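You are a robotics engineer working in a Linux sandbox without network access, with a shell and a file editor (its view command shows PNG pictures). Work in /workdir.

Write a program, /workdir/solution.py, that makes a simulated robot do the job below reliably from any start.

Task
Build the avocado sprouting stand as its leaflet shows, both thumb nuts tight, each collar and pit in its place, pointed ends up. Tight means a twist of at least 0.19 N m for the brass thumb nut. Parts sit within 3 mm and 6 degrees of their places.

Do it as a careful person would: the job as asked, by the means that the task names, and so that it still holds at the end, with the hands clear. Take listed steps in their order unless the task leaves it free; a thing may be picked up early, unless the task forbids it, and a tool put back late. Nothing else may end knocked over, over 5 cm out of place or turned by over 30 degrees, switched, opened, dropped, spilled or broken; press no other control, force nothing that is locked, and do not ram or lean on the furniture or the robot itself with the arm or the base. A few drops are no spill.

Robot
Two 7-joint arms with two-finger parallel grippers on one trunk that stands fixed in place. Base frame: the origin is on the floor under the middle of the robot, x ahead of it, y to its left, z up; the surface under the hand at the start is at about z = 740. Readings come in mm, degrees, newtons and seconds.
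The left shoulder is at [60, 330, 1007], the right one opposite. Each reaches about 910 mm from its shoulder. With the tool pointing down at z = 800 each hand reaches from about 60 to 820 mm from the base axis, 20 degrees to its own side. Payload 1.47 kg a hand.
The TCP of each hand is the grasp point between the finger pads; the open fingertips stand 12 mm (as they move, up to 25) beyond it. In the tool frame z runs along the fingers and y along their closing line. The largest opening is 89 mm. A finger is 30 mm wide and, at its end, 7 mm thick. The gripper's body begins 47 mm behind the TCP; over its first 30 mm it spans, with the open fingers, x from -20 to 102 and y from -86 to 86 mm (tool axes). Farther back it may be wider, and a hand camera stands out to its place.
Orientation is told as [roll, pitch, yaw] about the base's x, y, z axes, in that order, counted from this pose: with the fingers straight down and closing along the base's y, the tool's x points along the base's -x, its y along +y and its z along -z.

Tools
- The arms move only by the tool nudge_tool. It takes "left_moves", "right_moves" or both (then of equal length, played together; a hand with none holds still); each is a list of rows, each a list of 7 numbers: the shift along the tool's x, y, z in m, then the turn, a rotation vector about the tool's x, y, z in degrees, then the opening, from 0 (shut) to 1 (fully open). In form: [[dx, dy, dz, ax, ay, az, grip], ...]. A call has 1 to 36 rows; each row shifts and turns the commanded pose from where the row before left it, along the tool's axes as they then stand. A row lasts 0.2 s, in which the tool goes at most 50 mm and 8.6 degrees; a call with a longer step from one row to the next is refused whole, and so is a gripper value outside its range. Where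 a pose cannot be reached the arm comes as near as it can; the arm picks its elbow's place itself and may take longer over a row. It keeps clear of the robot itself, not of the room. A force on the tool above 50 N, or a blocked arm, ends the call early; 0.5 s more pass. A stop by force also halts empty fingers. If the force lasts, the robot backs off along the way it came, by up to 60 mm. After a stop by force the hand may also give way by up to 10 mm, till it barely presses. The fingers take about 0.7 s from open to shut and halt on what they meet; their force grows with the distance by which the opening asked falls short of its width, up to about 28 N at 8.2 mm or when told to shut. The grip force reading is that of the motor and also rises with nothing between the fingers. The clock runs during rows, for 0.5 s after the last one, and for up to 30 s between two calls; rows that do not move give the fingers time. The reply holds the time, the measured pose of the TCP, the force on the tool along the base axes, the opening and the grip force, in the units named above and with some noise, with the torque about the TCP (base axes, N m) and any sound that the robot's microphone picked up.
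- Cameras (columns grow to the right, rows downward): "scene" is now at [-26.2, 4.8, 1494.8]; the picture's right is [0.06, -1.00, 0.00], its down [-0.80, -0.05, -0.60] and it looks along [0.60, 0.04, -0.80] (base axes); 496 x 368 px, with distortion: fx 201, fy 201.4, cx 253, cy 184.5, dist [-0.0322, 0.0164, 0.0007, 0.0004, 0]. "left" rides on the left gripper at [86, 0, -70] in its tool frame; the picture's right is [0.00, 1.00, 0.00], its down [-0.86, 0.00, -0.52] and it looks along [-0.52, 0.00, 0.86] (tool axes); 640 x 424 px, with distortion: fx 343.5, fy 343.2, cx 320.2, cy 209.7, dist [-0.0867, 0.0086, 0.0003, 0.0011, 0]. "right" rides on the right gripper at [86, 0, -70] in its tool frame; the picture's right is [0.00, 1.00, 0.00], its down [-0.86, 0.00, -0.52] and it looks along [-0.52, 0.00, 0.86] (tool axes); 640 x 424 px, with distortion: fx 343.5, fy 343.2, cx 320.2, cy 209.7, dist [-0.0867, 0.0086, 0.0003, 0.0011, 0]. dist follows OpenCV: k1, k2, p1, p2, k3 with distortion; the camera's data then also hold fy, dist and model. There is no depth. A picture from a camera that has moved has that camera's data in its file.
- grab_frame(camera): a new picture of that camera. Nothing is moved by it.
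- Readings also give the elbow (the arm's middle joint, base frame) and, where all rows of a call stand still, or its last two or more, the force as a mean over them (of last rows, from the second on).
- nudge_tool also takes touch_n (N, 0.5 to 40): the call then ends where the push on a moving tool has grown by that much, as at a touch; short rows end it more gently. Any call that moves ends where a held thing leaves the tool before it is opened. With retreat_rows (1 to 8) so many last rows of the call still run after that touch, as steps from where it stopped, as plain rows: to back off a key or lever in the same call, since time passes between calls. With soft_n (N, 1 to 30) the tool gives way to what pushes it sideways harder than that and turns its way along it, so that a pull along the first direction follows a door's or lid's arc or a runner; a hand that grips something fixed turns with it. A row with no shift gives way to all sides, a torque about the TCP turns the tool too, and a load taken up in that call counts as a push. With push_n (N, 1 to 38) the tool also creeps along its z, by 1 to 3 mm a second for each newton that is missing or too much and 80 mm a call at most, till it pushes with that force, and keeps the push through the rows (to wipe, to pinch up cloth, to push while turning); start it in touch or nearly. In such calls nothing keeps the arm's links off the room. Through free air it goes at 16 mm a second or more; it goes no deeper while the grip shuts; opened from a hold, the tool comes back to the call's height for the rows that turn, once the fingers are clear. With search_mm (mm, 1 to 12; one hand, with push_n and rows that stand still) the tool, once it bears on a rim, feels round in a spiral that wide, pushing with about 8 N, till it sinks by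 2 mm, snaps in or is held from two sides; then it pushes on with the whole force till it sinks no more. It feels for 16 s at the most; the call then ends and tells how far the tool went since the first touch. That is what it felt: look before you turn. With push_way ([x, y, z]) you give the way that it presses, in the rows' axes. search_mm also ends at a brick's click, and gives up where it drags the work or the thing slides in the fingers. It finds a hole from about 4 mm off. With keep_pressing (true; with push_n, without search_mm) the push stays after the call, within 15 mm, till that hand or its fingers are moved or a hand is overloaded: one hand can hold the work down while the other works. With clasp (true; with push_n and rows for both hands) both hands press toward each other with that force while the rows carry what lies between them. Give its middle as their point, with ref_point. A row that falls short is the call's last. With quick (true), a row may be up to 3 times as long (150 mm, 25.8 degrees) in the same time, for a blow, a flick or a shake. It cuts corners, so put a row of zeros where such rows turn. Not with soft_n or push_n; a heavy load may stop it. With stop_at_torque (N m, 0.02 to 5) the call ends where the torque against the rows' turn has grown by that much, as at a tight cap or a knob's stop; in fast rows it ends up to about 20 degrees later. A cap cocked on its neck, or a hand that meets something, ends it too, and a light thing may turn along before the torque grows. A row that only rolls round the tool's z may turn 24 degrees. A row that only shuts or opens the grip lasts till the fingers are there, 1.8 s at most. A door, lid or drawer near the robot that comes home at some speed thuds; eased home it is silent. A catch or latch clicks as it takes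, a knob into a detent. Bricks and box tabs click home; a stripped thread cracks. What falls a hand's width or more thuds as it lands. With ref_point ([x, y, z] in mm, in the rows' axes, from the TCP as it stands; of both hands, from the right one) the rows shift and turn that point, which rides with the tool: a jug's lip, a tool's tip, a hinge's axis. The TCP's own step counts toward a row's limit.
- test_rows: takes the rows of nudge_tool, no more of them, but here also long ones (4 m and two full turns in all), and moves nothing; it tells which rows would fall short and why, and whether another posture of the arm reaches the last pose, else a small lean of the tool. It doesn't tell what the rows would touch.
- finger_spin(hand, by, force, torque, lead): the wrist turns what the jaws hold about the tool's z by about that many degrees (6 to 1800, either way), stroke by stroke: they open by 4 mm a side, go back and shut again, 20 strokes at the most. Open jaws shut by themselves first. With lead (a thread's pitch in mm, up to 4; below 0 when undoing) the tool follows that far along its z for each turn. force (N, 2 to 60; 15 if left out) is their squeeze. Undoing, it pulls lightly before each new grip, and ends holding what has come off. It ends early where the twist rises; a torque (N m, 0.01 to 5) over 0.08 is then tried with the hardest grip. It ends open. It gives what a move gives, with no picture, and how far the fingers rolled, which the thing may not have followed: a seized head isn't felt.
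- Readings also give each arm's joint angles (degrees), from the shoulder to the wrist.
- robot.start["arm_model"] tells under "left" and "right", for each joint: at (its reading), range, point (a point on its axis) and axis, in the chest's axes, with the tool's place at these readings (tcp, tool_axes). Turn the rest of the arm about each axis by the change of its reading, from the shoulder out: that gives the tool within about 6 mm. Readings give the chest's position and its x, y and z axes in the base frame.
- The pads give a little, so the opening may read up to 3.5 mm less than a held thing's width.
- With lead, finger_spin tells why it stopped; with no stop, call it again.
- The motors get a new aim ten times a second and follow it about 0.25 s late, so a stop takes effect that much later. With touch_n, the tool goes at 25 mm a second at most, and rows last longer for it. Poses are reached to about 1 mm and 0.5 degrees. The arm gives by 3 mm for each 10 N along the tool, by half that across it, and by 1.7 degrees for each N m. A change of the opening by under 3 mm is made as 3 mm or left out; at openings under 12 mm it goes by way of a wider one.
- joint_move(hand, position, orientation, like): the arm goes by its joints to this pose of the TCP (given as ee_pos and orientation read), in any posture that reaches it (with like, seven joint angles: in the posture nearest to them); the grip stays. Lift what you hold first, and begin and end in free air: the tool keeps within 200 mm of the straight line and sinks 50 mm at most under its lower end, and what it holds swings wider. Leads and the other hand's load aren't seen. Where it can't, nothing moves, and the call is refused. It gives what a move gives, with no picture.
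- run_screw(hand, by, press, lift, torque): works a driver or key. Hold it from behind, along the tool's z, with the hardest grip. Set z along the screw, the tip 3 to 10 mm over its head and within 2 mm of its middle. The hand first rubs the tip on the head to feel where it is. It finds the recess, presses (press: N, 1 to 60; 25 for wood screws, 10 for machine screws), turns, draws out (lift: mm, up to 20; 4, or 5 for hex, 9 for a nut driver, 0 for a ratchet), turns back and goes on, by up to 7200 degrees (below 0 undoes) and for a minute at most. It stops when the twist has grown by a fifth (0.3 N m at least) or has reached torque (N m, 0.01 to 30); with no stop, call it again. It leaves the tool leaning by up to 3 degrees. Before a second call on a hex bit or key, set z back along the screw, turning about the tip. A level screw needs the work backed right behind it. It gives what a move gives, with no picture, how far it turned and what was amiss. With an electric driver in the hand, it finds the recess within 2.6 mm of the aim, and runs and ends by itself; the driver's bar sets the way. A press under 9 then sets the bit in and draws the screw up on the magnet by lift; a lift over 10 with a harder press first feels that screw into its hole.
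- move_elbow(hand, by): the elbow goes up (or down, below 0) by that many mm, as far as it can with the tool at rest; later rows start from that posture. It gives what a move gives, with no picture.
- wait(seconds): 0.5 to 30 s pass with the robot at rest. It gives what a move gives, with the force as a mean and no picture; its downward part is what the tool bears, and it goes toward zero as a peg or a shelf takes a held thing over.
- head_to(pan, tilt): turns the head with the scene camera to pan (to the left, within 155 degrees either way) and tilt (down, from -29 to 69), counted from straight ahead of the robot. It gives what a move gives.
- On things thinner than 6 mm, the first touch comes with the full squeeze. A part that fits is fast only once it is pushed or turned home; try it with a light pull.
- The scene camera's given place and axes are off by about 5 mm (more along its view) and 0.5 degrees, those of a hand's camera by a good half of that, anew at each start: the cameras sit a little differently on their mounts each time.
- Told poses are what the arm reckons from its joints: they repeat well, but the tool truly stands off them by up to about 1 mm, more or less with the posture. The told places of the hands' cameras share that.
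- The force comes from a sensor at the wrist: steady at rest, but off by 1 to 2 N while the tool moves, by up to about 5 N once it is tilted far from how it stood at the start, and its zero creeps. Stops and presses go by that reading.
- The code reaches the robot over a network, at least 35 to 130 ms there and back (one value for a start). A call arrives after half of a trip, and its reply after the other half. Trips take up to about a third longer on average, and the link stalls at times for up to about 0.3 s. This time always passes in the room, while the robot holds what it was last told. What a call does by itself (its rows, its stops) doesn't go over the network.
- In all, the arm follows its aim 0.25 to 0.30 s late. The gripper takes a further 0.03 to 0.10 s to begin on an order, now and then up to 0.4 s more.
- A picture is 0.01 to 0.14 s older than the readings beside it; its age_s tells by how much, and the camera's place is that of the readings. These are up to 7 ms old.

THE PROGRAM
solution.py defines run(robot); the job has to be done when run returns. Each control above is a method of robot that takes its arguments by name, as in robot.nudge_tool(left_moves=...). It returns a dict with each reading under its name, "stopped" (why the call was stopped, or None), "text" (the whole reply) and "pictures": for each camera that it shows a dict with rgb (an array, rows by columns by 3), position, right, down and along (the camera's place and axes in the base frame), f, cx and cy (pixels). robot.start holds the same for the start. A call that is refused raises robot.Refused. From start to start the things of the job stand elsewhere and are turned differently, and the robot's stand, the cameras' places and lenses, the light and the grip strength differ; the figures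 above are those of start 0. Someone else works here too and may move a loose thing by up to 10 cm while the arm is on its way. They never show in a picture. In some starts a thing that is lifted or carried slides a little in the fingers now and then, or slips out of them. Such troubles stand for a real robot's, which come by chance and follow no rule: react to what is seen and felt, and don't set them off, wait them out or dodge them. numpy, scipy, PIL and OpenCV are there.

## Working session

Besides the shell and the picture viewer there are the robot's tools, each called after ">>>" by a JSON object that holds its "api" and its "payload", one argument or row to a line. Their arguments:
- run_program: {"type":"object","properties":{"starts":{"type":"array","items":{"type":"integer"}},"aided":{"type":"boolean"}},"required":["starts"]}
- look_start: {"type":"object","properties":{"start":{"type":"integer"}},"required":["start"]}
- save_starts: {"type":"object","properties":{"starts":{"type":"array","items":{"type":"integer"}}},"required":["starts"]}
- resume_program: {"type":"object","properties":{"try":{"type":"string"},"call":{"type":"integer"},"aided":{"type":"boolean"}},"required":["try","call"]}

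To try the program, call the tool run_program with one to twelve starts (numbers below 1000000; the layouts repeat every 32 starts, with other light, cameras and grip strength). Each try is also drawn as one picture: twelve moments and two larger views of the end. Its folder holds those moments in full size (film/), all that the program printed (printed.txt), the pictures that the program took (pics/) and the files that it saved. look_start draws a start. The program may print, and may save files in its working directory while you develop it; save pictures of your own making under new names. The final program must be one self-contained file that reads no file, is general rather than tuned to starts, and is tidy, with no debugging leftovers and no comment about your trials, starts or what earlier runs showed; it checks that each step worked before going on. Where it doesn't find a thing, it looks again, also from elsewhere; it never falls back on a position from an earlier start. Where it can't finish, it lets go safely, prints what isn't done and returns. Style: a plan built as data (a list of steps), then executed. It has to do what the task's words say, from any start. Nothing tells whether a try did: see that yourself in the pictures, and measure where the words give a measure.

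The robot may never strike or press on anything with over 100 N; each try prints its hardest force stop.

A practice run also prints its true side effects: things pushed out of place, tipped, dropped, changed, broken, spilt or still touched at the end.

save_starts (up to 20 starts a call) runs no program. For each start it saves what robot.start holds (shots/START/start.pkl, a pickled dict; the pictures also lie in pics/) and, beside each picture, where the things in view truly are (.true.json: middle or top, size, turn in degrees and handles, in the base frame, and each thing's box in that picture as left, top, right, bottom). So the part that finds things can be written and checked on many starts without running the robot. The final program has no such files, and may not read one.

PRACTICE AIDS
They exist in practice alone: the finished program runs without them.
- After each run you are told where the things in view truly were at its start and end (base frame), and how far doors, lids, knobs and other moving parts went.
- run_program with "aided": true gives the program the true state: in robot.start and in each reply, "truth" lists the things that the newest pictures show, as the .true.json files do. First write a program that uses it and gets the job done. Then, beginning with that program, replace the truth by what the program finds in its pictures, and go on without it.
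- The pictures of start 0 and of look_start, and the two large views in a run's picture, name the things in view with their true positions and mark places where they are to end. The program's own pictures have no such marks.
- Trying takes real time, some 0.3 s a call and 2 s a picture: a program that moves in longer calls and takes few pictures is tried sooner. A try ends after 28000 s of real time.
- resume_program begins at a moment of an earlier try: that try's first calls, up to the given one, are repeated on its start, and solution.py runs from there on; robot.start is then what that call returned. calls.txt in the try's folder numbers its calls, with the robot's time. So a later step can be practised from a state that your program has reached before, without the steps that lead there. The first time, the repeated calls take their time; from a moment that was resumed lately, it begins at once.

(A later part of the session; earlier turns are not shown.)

>>> {"api": "run_program", "payload": {
  "starts": [316,317,318,319,320,321,322,323]
}}

```text
start 316: the program ran to its end; ended at 1045 s after 396 calls; force stops 0; side effects: none; picture: runs/039_start316/film.png
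truly, at the start (base frame, mm): sprouting stand base middle [634.0, 32.0, 751.0], turned -89.0 degrees; stand post middle [573.0, 368.0, 791.0], turned -107.0 degrees; stand post middle [556.0, 315.0, 791.0], turned -107.0 degrees; vase rail middle [456.0, -66.0, 758.0], turned -55.0 degrees; glass vase middle [303.0, 257.0, 790.0], turned -23.0 degrees; white pit collar middle [453.0, -283.0, 749.0], turned -38.0 degrees; bare avocado pit middle [744.0, -225.0, 809.0], turned -92.0 degrees; glass vase middle [419.0, 141.0, 790.0], turned 176.0 degrees; teal pit collar middle [632.0, -179.0, 749.0], turned -62.0 degrees; sprouted avocado pit middle [742.0, -285.0, 807.0], turned -92.0 degrees; glass vase middle [657.0, 364.0, 790.0], turned -68.0 degrees; yellow pit collar middle [547.0, -197.0, 749.0], turned -86.0 degrees; leafy avocado pit middle [750.0, -36.0, 755.0], turned 13.0 degrees; bamboo stake middle [741.0, -321.0, 852.0], turned -92.0 degrees; brass thumb nut middle [448.0, 203.0, 748.0], turned -166.0 degrees; brass thumb nut middle [419.0, 301.0, 748.0], turned -69.0 degrees
truly, at the end (base frame, mm): sprouting stand base middle [633.0, 33.0, 751.0], turned -89.0 degrees; stand post middle [636.0, -97.0, 793.0], turned -91.0 degrees; stand post middle [631.0, 164.0, 793.0], turned 179.0 degrees; vase rail middle [634.0, 34.0, 824.0], turned -89.0 degrees; glass vase middle [633.0, 112.0, 806.0], turned -67.0 degrees; white pit collar middle [632.0, 112.0, 857.0], turned -6.0 degrees; bare avocado pit middle [632.0, 112.0, 874.0], turned -91.0 degrees; glass vase middle [634.0, 34.0, 806.0], turned 162.0 degrees; teal pit collar middle [633.0, 34.0, 857.0], turned -61.0 degrees; sprouted avocado pit middle [633.0, 34.0, 871.0], turned -17.0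 degrees; glass vase middle [635.0, -44.0, 806.0], turned -127.0 degrees; yellow pit collar middle [635.0, -44.0, 857.0], turned -55.0 degrees; leafy avocado pit middle [636.0, -42.0, 893.0], turned 73.0 degrees; bamboo stake middle [655.0, -5.0, 846.0], turned -141.0 degrees; brass thumb nut middle [636.0, -97.0, 837.0], turned 135.0 degrees; brass thumb nut middle [631.0, 164.0, 837.0], turned -95.0 degrees
Trouble with the sprouted pit: the part does not sit right.
The stand is built.

start 317: the program ran to its end; ended at 1228 s after 472 calls; force stops 0; side effects: none; picture: runs/039_start317/film.png
truly, at the start (base frame, mm): sprouting stand base middle [629.0, -12.0, 751.0], turned -90.0 degrees; stand post middle [530.0, 282.0, 791.0], turned -54.0 degrees; stand post middle [563.0, 237.0, 791.0], turned -54.0 degrees; vase rail middle [435.0, -153.0, 748.0], turned 66.0 degrees; glass vase middle [730.0, -82.0, 790.0], turned 7.0 degrees; white pit collar middle [521.0, -391.0, 749.0], turned 110.0 degrees; bare avocado pit middle [723.0, -290.0, 809.0], turned -84.0 degrees; glass vase middle [708.0, 411.0, 790.0], turned 67.0 degrees; teal pit collar middle [388.0, -55.0, 749.0], turned 45.0 degrees; sprouted avocado pit middle [729.0, -350.0, 807.0], turned -84.0 degrees; glass vase middle [644.0, 201.0, 790.0], turned 18.0 degrees; yellow pit collar middle [604.0, -254.0, 749.0], turned 7.0 degrees; leafy avocado pit middle [824.0, -327.0, 755.0], turned -150.0 degrees; bamboo stake middle [733.0, -385.0, 852.0], turned -84.0 degrees; brass thumb nut middle [709.0, 154.0, 748.0], turned 17.0 degrees; brass thumb nut middle [715.0, 294.0, 748.0], turned -96.0 degrees
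truly, at the end (base frame, mm): sprouting stand base middle [629.0, -13.0, 751.0], turned -90.0 degrees; stand post middle [629.0, -143.0, 793.0], turned -92.0 degrees; stand post middle [628.0, 117.0, 793.0], turned -92.0 degrees; vase rail middle [629.0, -12.0, 824.0], turned -90.0 degrees; glass vase middle [629.0, -90.0, 806.0], turned 52.0 degrees; white pit collar middle [628.0, 66.0, 857.0], turned 140.0 degrees; bare avocado pit middle [628.0, 66.0, 874.0], turned -99.0 degrees; glass vase middle [629.0, -12.0, 806.0], turned 21.0 degrees; teal pit collar middle [628.0, -12.0, 857.0], turned 45.0 degrees; sprouted avocado pit middle [628.0, -12.0, 871.0], turned 80.0 degrees; glass vase middle [629.0, 66.0, 806.0], turned -26.0 degrees; yellow pit collar middle [630.0, -90.0, 857.0], turned 37.0 degrees; leafy avocado pit middle [632.0, -89.0, 893.0], turned 53.0 degrees; bamboo stake middle [649.0, -51.0, 846.0], turned -143.0 degrees; brass thumb nut middle [629.0, -143.0, 837.0], turned -46.0 degrees; brass thumb nut middle [628.0, 117.0, 837.0], turned -126.0 degrees
Trouble with the sprouted pit: the part does not sit right.
The stand is built.

start 318: the program ran to its end; ended at 1150 s after 445 calls; force stops 0; side effects: none; picture: runs/039_start318/film.png
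truly, at the start (base frame, mm): sprouting stand base middle [716.0, 125.0, 751.0], turned -97.0 degrees; stand post middle [406.0, 289.0, 791.0], turned -78.0 degrees; stand post middle [418.0, 234.0, 791.0], turned -78.0 degrees; vase rail middle [432.0, -111.0, 754.0], turned -101.0 degrees; glass vase middle [514.0, 434.0, 790.0], turned 16.0 degrees; white pit collar middle [848.0, -221.0, 749.0], turned -119.0 degrees; bare avocado pit middle [748.0, -202.0, 809.0], turned -88.0 degrees; glass vase middle [589.0, 469.0, 790.0], turned 89.0 degrees; teal pit collar middle [496.0, -264.0, 749.0], turned 6.0 degrees; sprouted avocado pit middle [750.0, -262.0, 807.0], turned -88.0 degrees; glass vase middle [700.0, 331.0, 790.0], turned -164.0 degrees; yellow pit collar middle [562.0, -169.0, 749.0], turned 81.0 degrees; leafy avocado pit middle [637.0, -85.0, 755.0], turned 168.0 degrees; bamboo stake middle [751.0, -297.0, 852.0], turned -88.0 degrees; brass thumb nut middle [589.0, 182.0, 748.0], turned 1.0 degrees; brass thumb nut middle [620.0, 346.0, 748.0], turned 25.0 degrees
truly, at the end (base frame, mm): sprouting stand base middle [681.0, 106.0, 751.0], turned -97.0 degrees; stand post middle [665.0, -23.0, 793.0], turned -100.0 degrees; stand post middle [696.0, 235.0, 793.0], turned -9.0 degrees; vase rail middle [681.0, 106.0, 824.0], turned -97.0 degrees; glass vase middle [690.0, 184.0, 806.0], turned -65.0 degrees; white pit collar middle [689.0, 184.0, 857.0], turned -95.0 degrees; bare avocado pit middle [689.0, 184.0, 874.0], turned 41.0 degrees; glass vase middle [681.0, 106.0, 806.0], turned 37.0 degrees; teal pit collar middle [682.0, 106.0, 857.0], turned 14.0 degrees; sprouted avocado pit middle [682.0, 106.0, 871.0], turned 10.0 degrees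; glass vase middle [672.0, 29.0, 806.0], turned 128.0 degrees; yellow pit collar middle [672.0, 29.0, 857.0], turned 104.0 degrees; leafy avocado pit middle [675.0, 30.0, 893.0], turned 75.0 degrees; bamboo stake middle [697.0, 65.0, 846.0], turned -94.0 degrees; brass thumb nut middle [665.0, -23.0, 837.0], turned 130.0 degrees; brass thumb nut middle [696.0, 235.0, 837.0], turned -26.0 degrees
truly, parts that move: brown carton left bottom flap turns from 90 (shut) to 0 (open) degrees: 0 at the start, 0 to 0 on the way, 0 at the end
Trouble with the bare pit: the part does not sit right.
Trouble with the leafy pit: the part has shifted.
Trouble with the leafy pit: the part has shifted.
The stand is built.

start 319: the program ran to its end; ended at 1078 s after 424 calls; force stops 0; side effects: none; picture: runs/039_start319/film.png
truly, at the start (base frame, mm): sprouting stand base middle [646.0, 190.0, 751.0], turned -90.0 degrees; stand post middle [525.0, 447.0, 791.0], turned -75.0 degrees; stand post middle [539.0, 393.0, 791.0], turned -75.0 degrees; vase rail middle [488.0, 57.0, 761.0], turned 110.0 degrees; glass vase middle [346.0, 472.0, 790.0], turned 60.0 degrees; white pit collar middle [622.0, -160.0, 749.0], turned -43.0 degrees; bare avocado pit middle [741.0, -85.0, 809.0], turned -90.0 degrees; glass vase middle [352.0, 239.0, 790.0], turned 75.0 degrees; teal pit collar middle [649.0, -24.0, 749.0], turned -99.0 degrees; sprouted avocado pit middle [741.0, -145.0, 807.0], turned -90.0 degrees; glass vase middle [725.0, 448.0, 790.0], turned -143.0 degrees; yellow pit collar middle [742.0, 84.0, 749.0], turned -178.0 degrees; leafy avocado pit middle [829.0, -214.0, 755.0], turned 8.0 degrees; bamboo stake middle [741.0, -180.0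, 852.0], turned -90.0 degrees; brass thumb nut middle [428.0, 534.0, 748.0], turned -167.0 degrees; brass thumb nut middle [739.0, 320.0, 748.0], turned -93.0 degrees
truly, at the end (base frame, mm): sprouting stand base middle [645.0, 191.0, 751.0], turned -90.0 degrees; stand post middle [645.0, 61.0, 793.0], turned -92.0 degrees; stand post middle [646.0, 320.0, 793.0], turned -3.0 degrees; vase rail middle [646.0, 191.0, 824.0], turned -90.0 degrees; glass vase middle [646.0, 191.0, 806.0], turned 3.0 degrees; white pit collar middle [646.0, 269.0, 857.0], turned 32.0 degrees; bare avocado pit middle [646.0, 269.0, 874.0], turned -15.0 degrees; glass vase middle [646.0, 269.0, 806.0], turned 31.0 degrees; teal pit collar middle [646.0, 191.0, 857.0], turned 171.0 degrees; sprouted avocado pit middle [646.0, 191.0, 871.0], turned -44.0 degrees; glass vase middle [646.0, 113.0, 806.0], turned 138.0 degrees; yellow pit collar middle [646.0, 112.0, 857.0], turned 122.0 degrees; leafy avocado pit middle [645.0, 114.0, 893.0], turned 99.0 degrees; bamboo stake middle [667.0, 152.0, 846.0], turned -163.0 degrees; brass thumb nut middle [646.0, 320.0, 837.0], turned 150.0 degrees; brass thumb nut middle [645.0, 61.0, 837.0], turned 165.0 degrees
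truly, parts that move: brown carton left bottom flap turns from 90 (shut) to 0 (open) degrees: 0 at the start, 0 to 0 on the way, 0 at the end; brown carton left wall turns from 90 (shut) to 0 (open) degrees: 2 at the start, 2 to 2 on the way, 2 at the end
Trouble with the sprouted pit: the part does not sit right.
Trouble with the leafy pit: the part has shifted.
Trouble with the leafy pit: the part has shifted.
Trouble with the leafy pit: the part has shifted.
The stand is built.

start 320: the program ran to its end; ended at 1197 s after 455 calls; force stops 0; side effects: none; picture: runs/039_start320/film.png
truly, at the start (base frame, mm): sprouting stand base middle [648.0, 29.0, 751.0], turned -89.0 degrees; stand post middle [418.0, 202.0, 791.0], turned -118.0 degrees; stand post middle [392.0, 152.0, 791.0], turned -118.0 degrees; vase rail middle [439.0, 26.0, 749.0], turned 175.0 degrees; glass vase middle [650.0, 361.0, 790.0], turned 98.0 degrees; white pit collar middle [588.0, -343.0, 749.0], turned -146.0 degrees; bare avocado pit middle [742.0, -251.0, 809.0], turned -87.0 degrees; glass vase middle [744.0, 45.0, 790.0], turned 136.0 degrees; teal pit collar middle [393.0, -107.0, 749.0], turned -110.0 degrees; sprouted avocado pit middle [746.0, -311.0, 807.0], turned -87.0 degrees; glass vase middle [745.0, 182.0, 790.0], turned 75.0 degrees; yellow pit collar middle [547.0, -160.0, 749.0], turned -99.0 degrees; leafy avocado pit middle [536.0, -249.0, 755.0], turned 111.0 degrees; bamboo stake middle [748.0, -347.0, 852.0], turned -87.0 degrees; brass thumb nut middle [619.0, 464.0, 748.0], turned -163.0 degrees; brass thumb nut middle [724.0, 265.0, 748.0], turned -159.0 degrees
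truly, at the end (base frame, mm): sprouting stand base middle [648.0, 29.0, 751.0], turned -89.0 degrees; stand post middle [645.0, 159.0, 793.0], turned 179.0 degrees; stand post middle [651.0, -100.0, 793.0], turned 180.0 degrees; vase rail middle [649.0, 30.0, 824.0], turned -88.0 degrees; glass vase middle [646.0, 108.0, 806.0], turned 39.0 degrees; white pit collar middle [646.0, 108.0, 857.0], turned -115.0 degrees; bare avocado pit middle [646.0, 108.0, 874.0], turned -9.0 degrees; glass vase middle [651.0, -49.0, 806.0], turned 108.0 degrees; teal pit collar middle [648.0, 30.0, 857.0], turned -95.0 degrees; sprouted avocado pit middle [648.0, 30.0, 871.0], turned -10.0 degrees; glass vase middle [648.0, 30.0, 806.0], turned 47.0 degrees; yellow pit collar middle [651.0, -48.0, 857.0], turned -53.0 degrees; leafy avocado pit middle [653.0, -47.0, 893.0], turned 46.0 degrees; bamboo stake middle [670.0, -9.0, 846.0], turned -23.0 degrees; brass thumb nut middle [645.0, 159.0, 837.0], turned 169.0 degrees; brass thumb nut middle [651.0, -100.0, 837.0], turned 154.0 degrees
truly, parts that move: brown carton left bottom flap turns from 90 (shut) to 0 (open) degrees: 0 at the start, 0 to 0 on the way, 0 at the end; brown carton left wall turns from 90 (shut) to 0 (open) degrees: 2 at the start, 2 to 2 on the way, 2 at the end
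Trouble with the thumb nut at the NEW end: the part has shifted.
Trouble with the thumb nut at the NEW end: the part is not where it was seen.
Trouble with the bare pit: the part does not sit right.
Trouble with the sprouted pit: the part does not sit right.
The stand is built.

start 321: the program ran to its end; ended at 1446 s after 584 calls; force stops 0; side effects: none; picture: runs/039_start321/film.png
truly, at the start (base frame, mm): sprouting stand base middle [634.0, 4.0, 751.0], turned -91.0 degrees; stand post middle [581.0, 282.0, 791.0], turned -109.0 degrees; stand post middle [562.0, 229.0, 791.0], turned -109.0 degrees; vase rail middle [398.0, 127.0, 748.0], turned -75.0 degrees; glass vase middle [430.0, 389.0, 790.0], turned -139.0 degrees; white pit collar middle [635.0, -285.0, 749.0], turned 156.0 degrees; bare avocado pit middle [746.0, -203.0, 809.0], turned -89.0 degrees; glass vase middle [756.0, 279.0, 790.0], turned -4.0 degrees; teal pit collar middle [470.0, -282.0, 749.0], turned 123.0 degrees; sprouted avocado pit middle [747.0, -263.0, 807.0], turned -89.0 degrees; glass vase middle [664.0, 272.0, 790.0], turned -86.0 degrees; yellow pit collar middle [533.0, -183.0, 749.0], turned -114.0 degrees; leafy avocado pit middle [764.0, 116.0, 755.0], turned 2.0 degrees; bamboo stake middle [748.0, -299.0, 852.0], turned -89.0 degrees; brass thumb nut middle [583.0, 398.0, 748.0], turned 37.0 degrees; brass thumb nut middle [675.0, 335.0, 748.0], turned -171.0 degrees
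truly, at the end (base frame, mm): sprouting stand base middle [633.0, 4.0, 751.0], turned -92.0 degrees; stand post middle [629.0, -126.0, 793.0], turned -94.0 degrees; stand post middle [638.0, 134.0, 793.0], turned 176.0 degrees; vase rail middle [634.0, 4.0, 824.0], turned -92.0 degrees; glass vase middle [636.0, 81.0, 806.0], turned 143.0 degrees; white pit collar middle [636.0, 82.0, 857.0], turned 153.0 degrees; bare avocado pit middle [636.0, 82.0, 874.0], turned -105.0 degrees; glass vase middle [631.0, -74.0, 806.0], turned -68.0 degrees; teal pit collar middle [633.0, 4.0, 857.0], turned 166.0 degrees; sprouted avocado pit middle [634.0, 4.0, 871.0], turned 13.0 degrees; glass vase middle [634.0, 4.0, 806.0], turned -133.0 degrees; yellow pit collar middle [632.0, -74.0, 857.0], turned -71.0 degrees; leafy avocado pit middle [634.0, -73.0, 893.0], turned 50.0 degrees; bamboo stake middle [653.0, -36.0, 846.0], turned -137.0 degrees; brass thumb nut middle [638.0, 134.0, 837.0], turned 9.0 degrees; brass thumb nut middle [629.0, -126.0, 837.0], turned -13.0 degrees
truly, parts that move: brown carton left bottom flap turns from 90 (shut) to 0 (open) degrees: 0 at the start, 0 to 0 on the way, 0 at the end
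Trouble with the thumb nut at the IN LEAF end: the part slipped out of the fingers.
Trouble with the thumb nut at the IN LEAF end: the fingers did not close on the part.
Trouble with the sprouted pit: the part does not sit right.
The stand is built.

start 322: the program ran to its end; ended at 1142 s after 442 calls; force stops 0; side effects: none; picture: runs/039_start322/film.png
truly, at the start (base frame, mm): sprouting stand base middle [649.0, -10.0, 751.0], turned -89.0 degrees; stand post middle [522.0, 237.0, 791.0], turned -99.0 degrees; stand post middle [513.0, 182.0, 791.0], turned -99.0 degrees; vase rail middle [442.0, -61.0, 755.0], turned -58.0 degrees; glass vase middle [599.0, 292.0, 790.0], turned -170.0 degrees; white pit collar middle [484.0, -372.0, 749.0], turned -95.0 degrees; bare avocado pit middle [725.0, -290.0, 809.0], turned -97.0 degrees; glass vase middle [402.0, 127.0, 790.0], turned 54.0 degrees; teal pit collar middle [565.0, -316.0, 749.0], turned 146.0 degrees; sprouted avocado pit middle [718.0, -350.0, 807.0], turned -97.0 degrees; glass vase middle [785.0, 279.0, 790.0], turned -165.0 degrees; yellow pit collar middle [745.0, -149.0, 749.0], turned 92.0 degrees; leafy avocado pit middle [499.0, -266.0, 758.0], turned 141.0 degrees; bamboo stake middle [714.0, -385.0, 852.0], turned -97.0 degrees; brass thumb nut middle [339.0, 282.0, 748.0], turned 26.0 degrees; brass thumb nut middle [591.0, 221.0, 748.0], turned -116.0 degrees
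truly, at the end (base frame, mm): sprouting stand base middle [649.0, -10.0, 751.0], turned -89.0 degrees; stand post middle [650.0, -140.0, 793.0], turned 178.0 degrees; stand post middle [647.0, 120.0, 793.0], turned -2.0 degrees; vase rail middle [649.0, -9.0, 824.0], turned -89.0 degrees; glass vase middle [649.0, -10.0, 806.0], turned 145.0 degrees; white pit collar middle [649.0, 69.0, 857.0], turned -49.0 degrees; bare avocado pit middle [648.0, 69.0, 874.0], turned -96.0 degrees; glass vase middle [648.0, 69.0, 806.0], turned 21.0 degrees; teal pit collar middle [649.0, -11.0, 857.0], turned -170.0 degrees; sprouted avocado pit middle [649.0, -11.0, 871.0], turned 9.0 degrees; glass vase middle [650.0, -87.0, 806.0], turned 151.0 degrees; yellow pit collar middle [650.0, -87.0, 857.0], turned 168.0 degrees; leafy avocado pit middle [649.0, -88.0, 893.0], turned 152.0 degrees; bamboo stake middle [671.0, -48.0, 846.0], turned -37.0 degrees; brass thumb nut middle [647.0, 120.0, 837.0], turned 10.0 degrees; brass thumb nut middle [650.0, -140.0, 837.0], turned -117.0 degrees
Trouble with the sprouted pit: the part does not sit right.
Trouble with the leafy pit: the part does not sit right.
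The stand is built.

start 323: the program ran to its end; ended at 1184 s after 453 calls; force stops 0; side effects: none; picture: runs/039_start323/film.png
truly, at the start (base frame, mm): sprouting stand base middle [646.0, 90.0, 751.0], turned -90.0 degrees; stand post middle [543.0, 379.0, 791.0], turned -90.0 degrees; stand post middle [544.0, 323.0, 791.0], turned -90.0 degrees; vase rail middle [479.0, 47.0, 759.0], turned 103.0 degrees; glass vase middle [676.0, 319.0, 790.0], turned 26.0 degrees; white pit collar middle [610.0, -276.0, 749.0], turned 22.0 degrees; bare avocado pit middle [714.0, -165.0, 809.0], turned -82.0 degrees; glass vase middle [751.0, 291.0, 790.0], turned -86.0 degrees; teal pit collar middle [629.0, -187.0, 749.0], turned 179.0 degrees; sprouted avocado pit middle [723.0, -224.0, 807.0], turned -82.0 degrees; glass vase middle [752.0, 417.0, 790.0], turned -106.0 degrees; yellow pit collar middle [490.0, -159.0, 749.0], turned -57.0 degrees; leafy avocado pit middle [728.0, 155.0, 764.0], turned 69.0 degrees; bamboo stake middle [728.0, -259.0, 852.0], turned -82.0 degrees; brass thumb nut middle [373.0, 402.0, 748.0], turned 57.0 degrees; brass thumb nut middle [351.0, 293.0, 748.0], turned 144.0 degrees
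truly, at the end (base frame, mm): sprouting stand base middle [646.0, 90.0, 751.0], turned -90.0 degrees; stand post middle [647.0, 220.0, 793.0], turned 177.0 degrees; stand post middle [645.0, -40.0, 793.0], turned -93.0 degrees; vase rail middle [646.0, 91.0, 824.0], turned -90.0 degrees; glass vase middle [647.0, 169.0, 806.0], turned -34.0 degrees; white pit collar middle [647.0, 169.0, 857.0], turned 66.0 degrees; bare avocado pit middle [647.0, 169.0, 874.0], turned 24.0 degrees; glass vase middle [647.0, 90.0, 806.0], turned -131.0 degrees; teal pit collar middle [648.0, 90.0, 857.0], turned -151.0 degrees; sprouted avocado pit middle [648.0, 90.0, 871.0], turned 114.0 degrees; glass vase middle [646.0, 12.0, 806.0], turned -150.0 degrees; yellow pit collar middle [646.0, 12.0, 857.0], turned -57.0 degrees; leafy avocado pit middle [648.0, 14.0, 893.0], turned 44.0 degrees; bamboo stake middle [666.0, 51.0, 846.0], turned -138.0 degrees; brass thumb nut middle [647.0, 220.0, 837.0], turned 15.0 degrees; brass thumb nut middle [645.0, -40.0, 837.0], turned 102.0 degrees
truly, parts that move: brown carton left bottom flap turns from 90 (shut) to 0 (open) degrees: 0 at the start, 0 to 0 on the way, 0 at the end
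Trouble with the sprouted pit: the part does not sit right.
The stand is built.
```

```bash
cd /workdir && cat dev/build.sh && dev/build.sh && wc -l solution.py && python -c "import ast;ast.parse(open('solution.py').read());print('ok')" && grep -n "pickle\|open(\|log(" solution.py | head -20
```

```text
#!/bin/bash
# build.sh [dev [extra python]]
cd /workdir; python - "$@" <<'P'
import glob,sys
parts=[open(f).read().strip('\n') for f in sorted(glob.glob('src/*.py'))]
s=parts[0]+'\n\n'+'\n\n\n'.join(parts[1:])+'\n'
if len(sys.argv)>1: s+=open('dev/tail.py').read()+'\n'+'\n'.join(sys.argv[2:])+'\n'
compile(s,'solution.py','exec'); open('solution.py','w').write(s); print(len(s.splitlines()),'lines')
P
2568 lines
2568 solution.py
ok
349:        contrast = np.linalg.norm(ndimage.gaussian_filter1d(np.log(colours + 15), 1.2, 1, 1), axis=2)
446:    logs = np.log(picture.smooth + 8)
452:    fingers = some[~clear & (some[..., 2] < math.log(75))]
454:    grey = clear & (np.abs(some[..., :2] - cast).max(2) < 0.12) & (some[..., 2] > math.log(55)) & (some[..., 2] < math.log(240))
```

```bash
cd /workdir && cp solution.py solution_040.py && rm -rf src_040 && cp -r src src_040 && md5sum solution.py
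```

```text
b1fe6353918f06e5daa9c450fe694b92  solution.py
```

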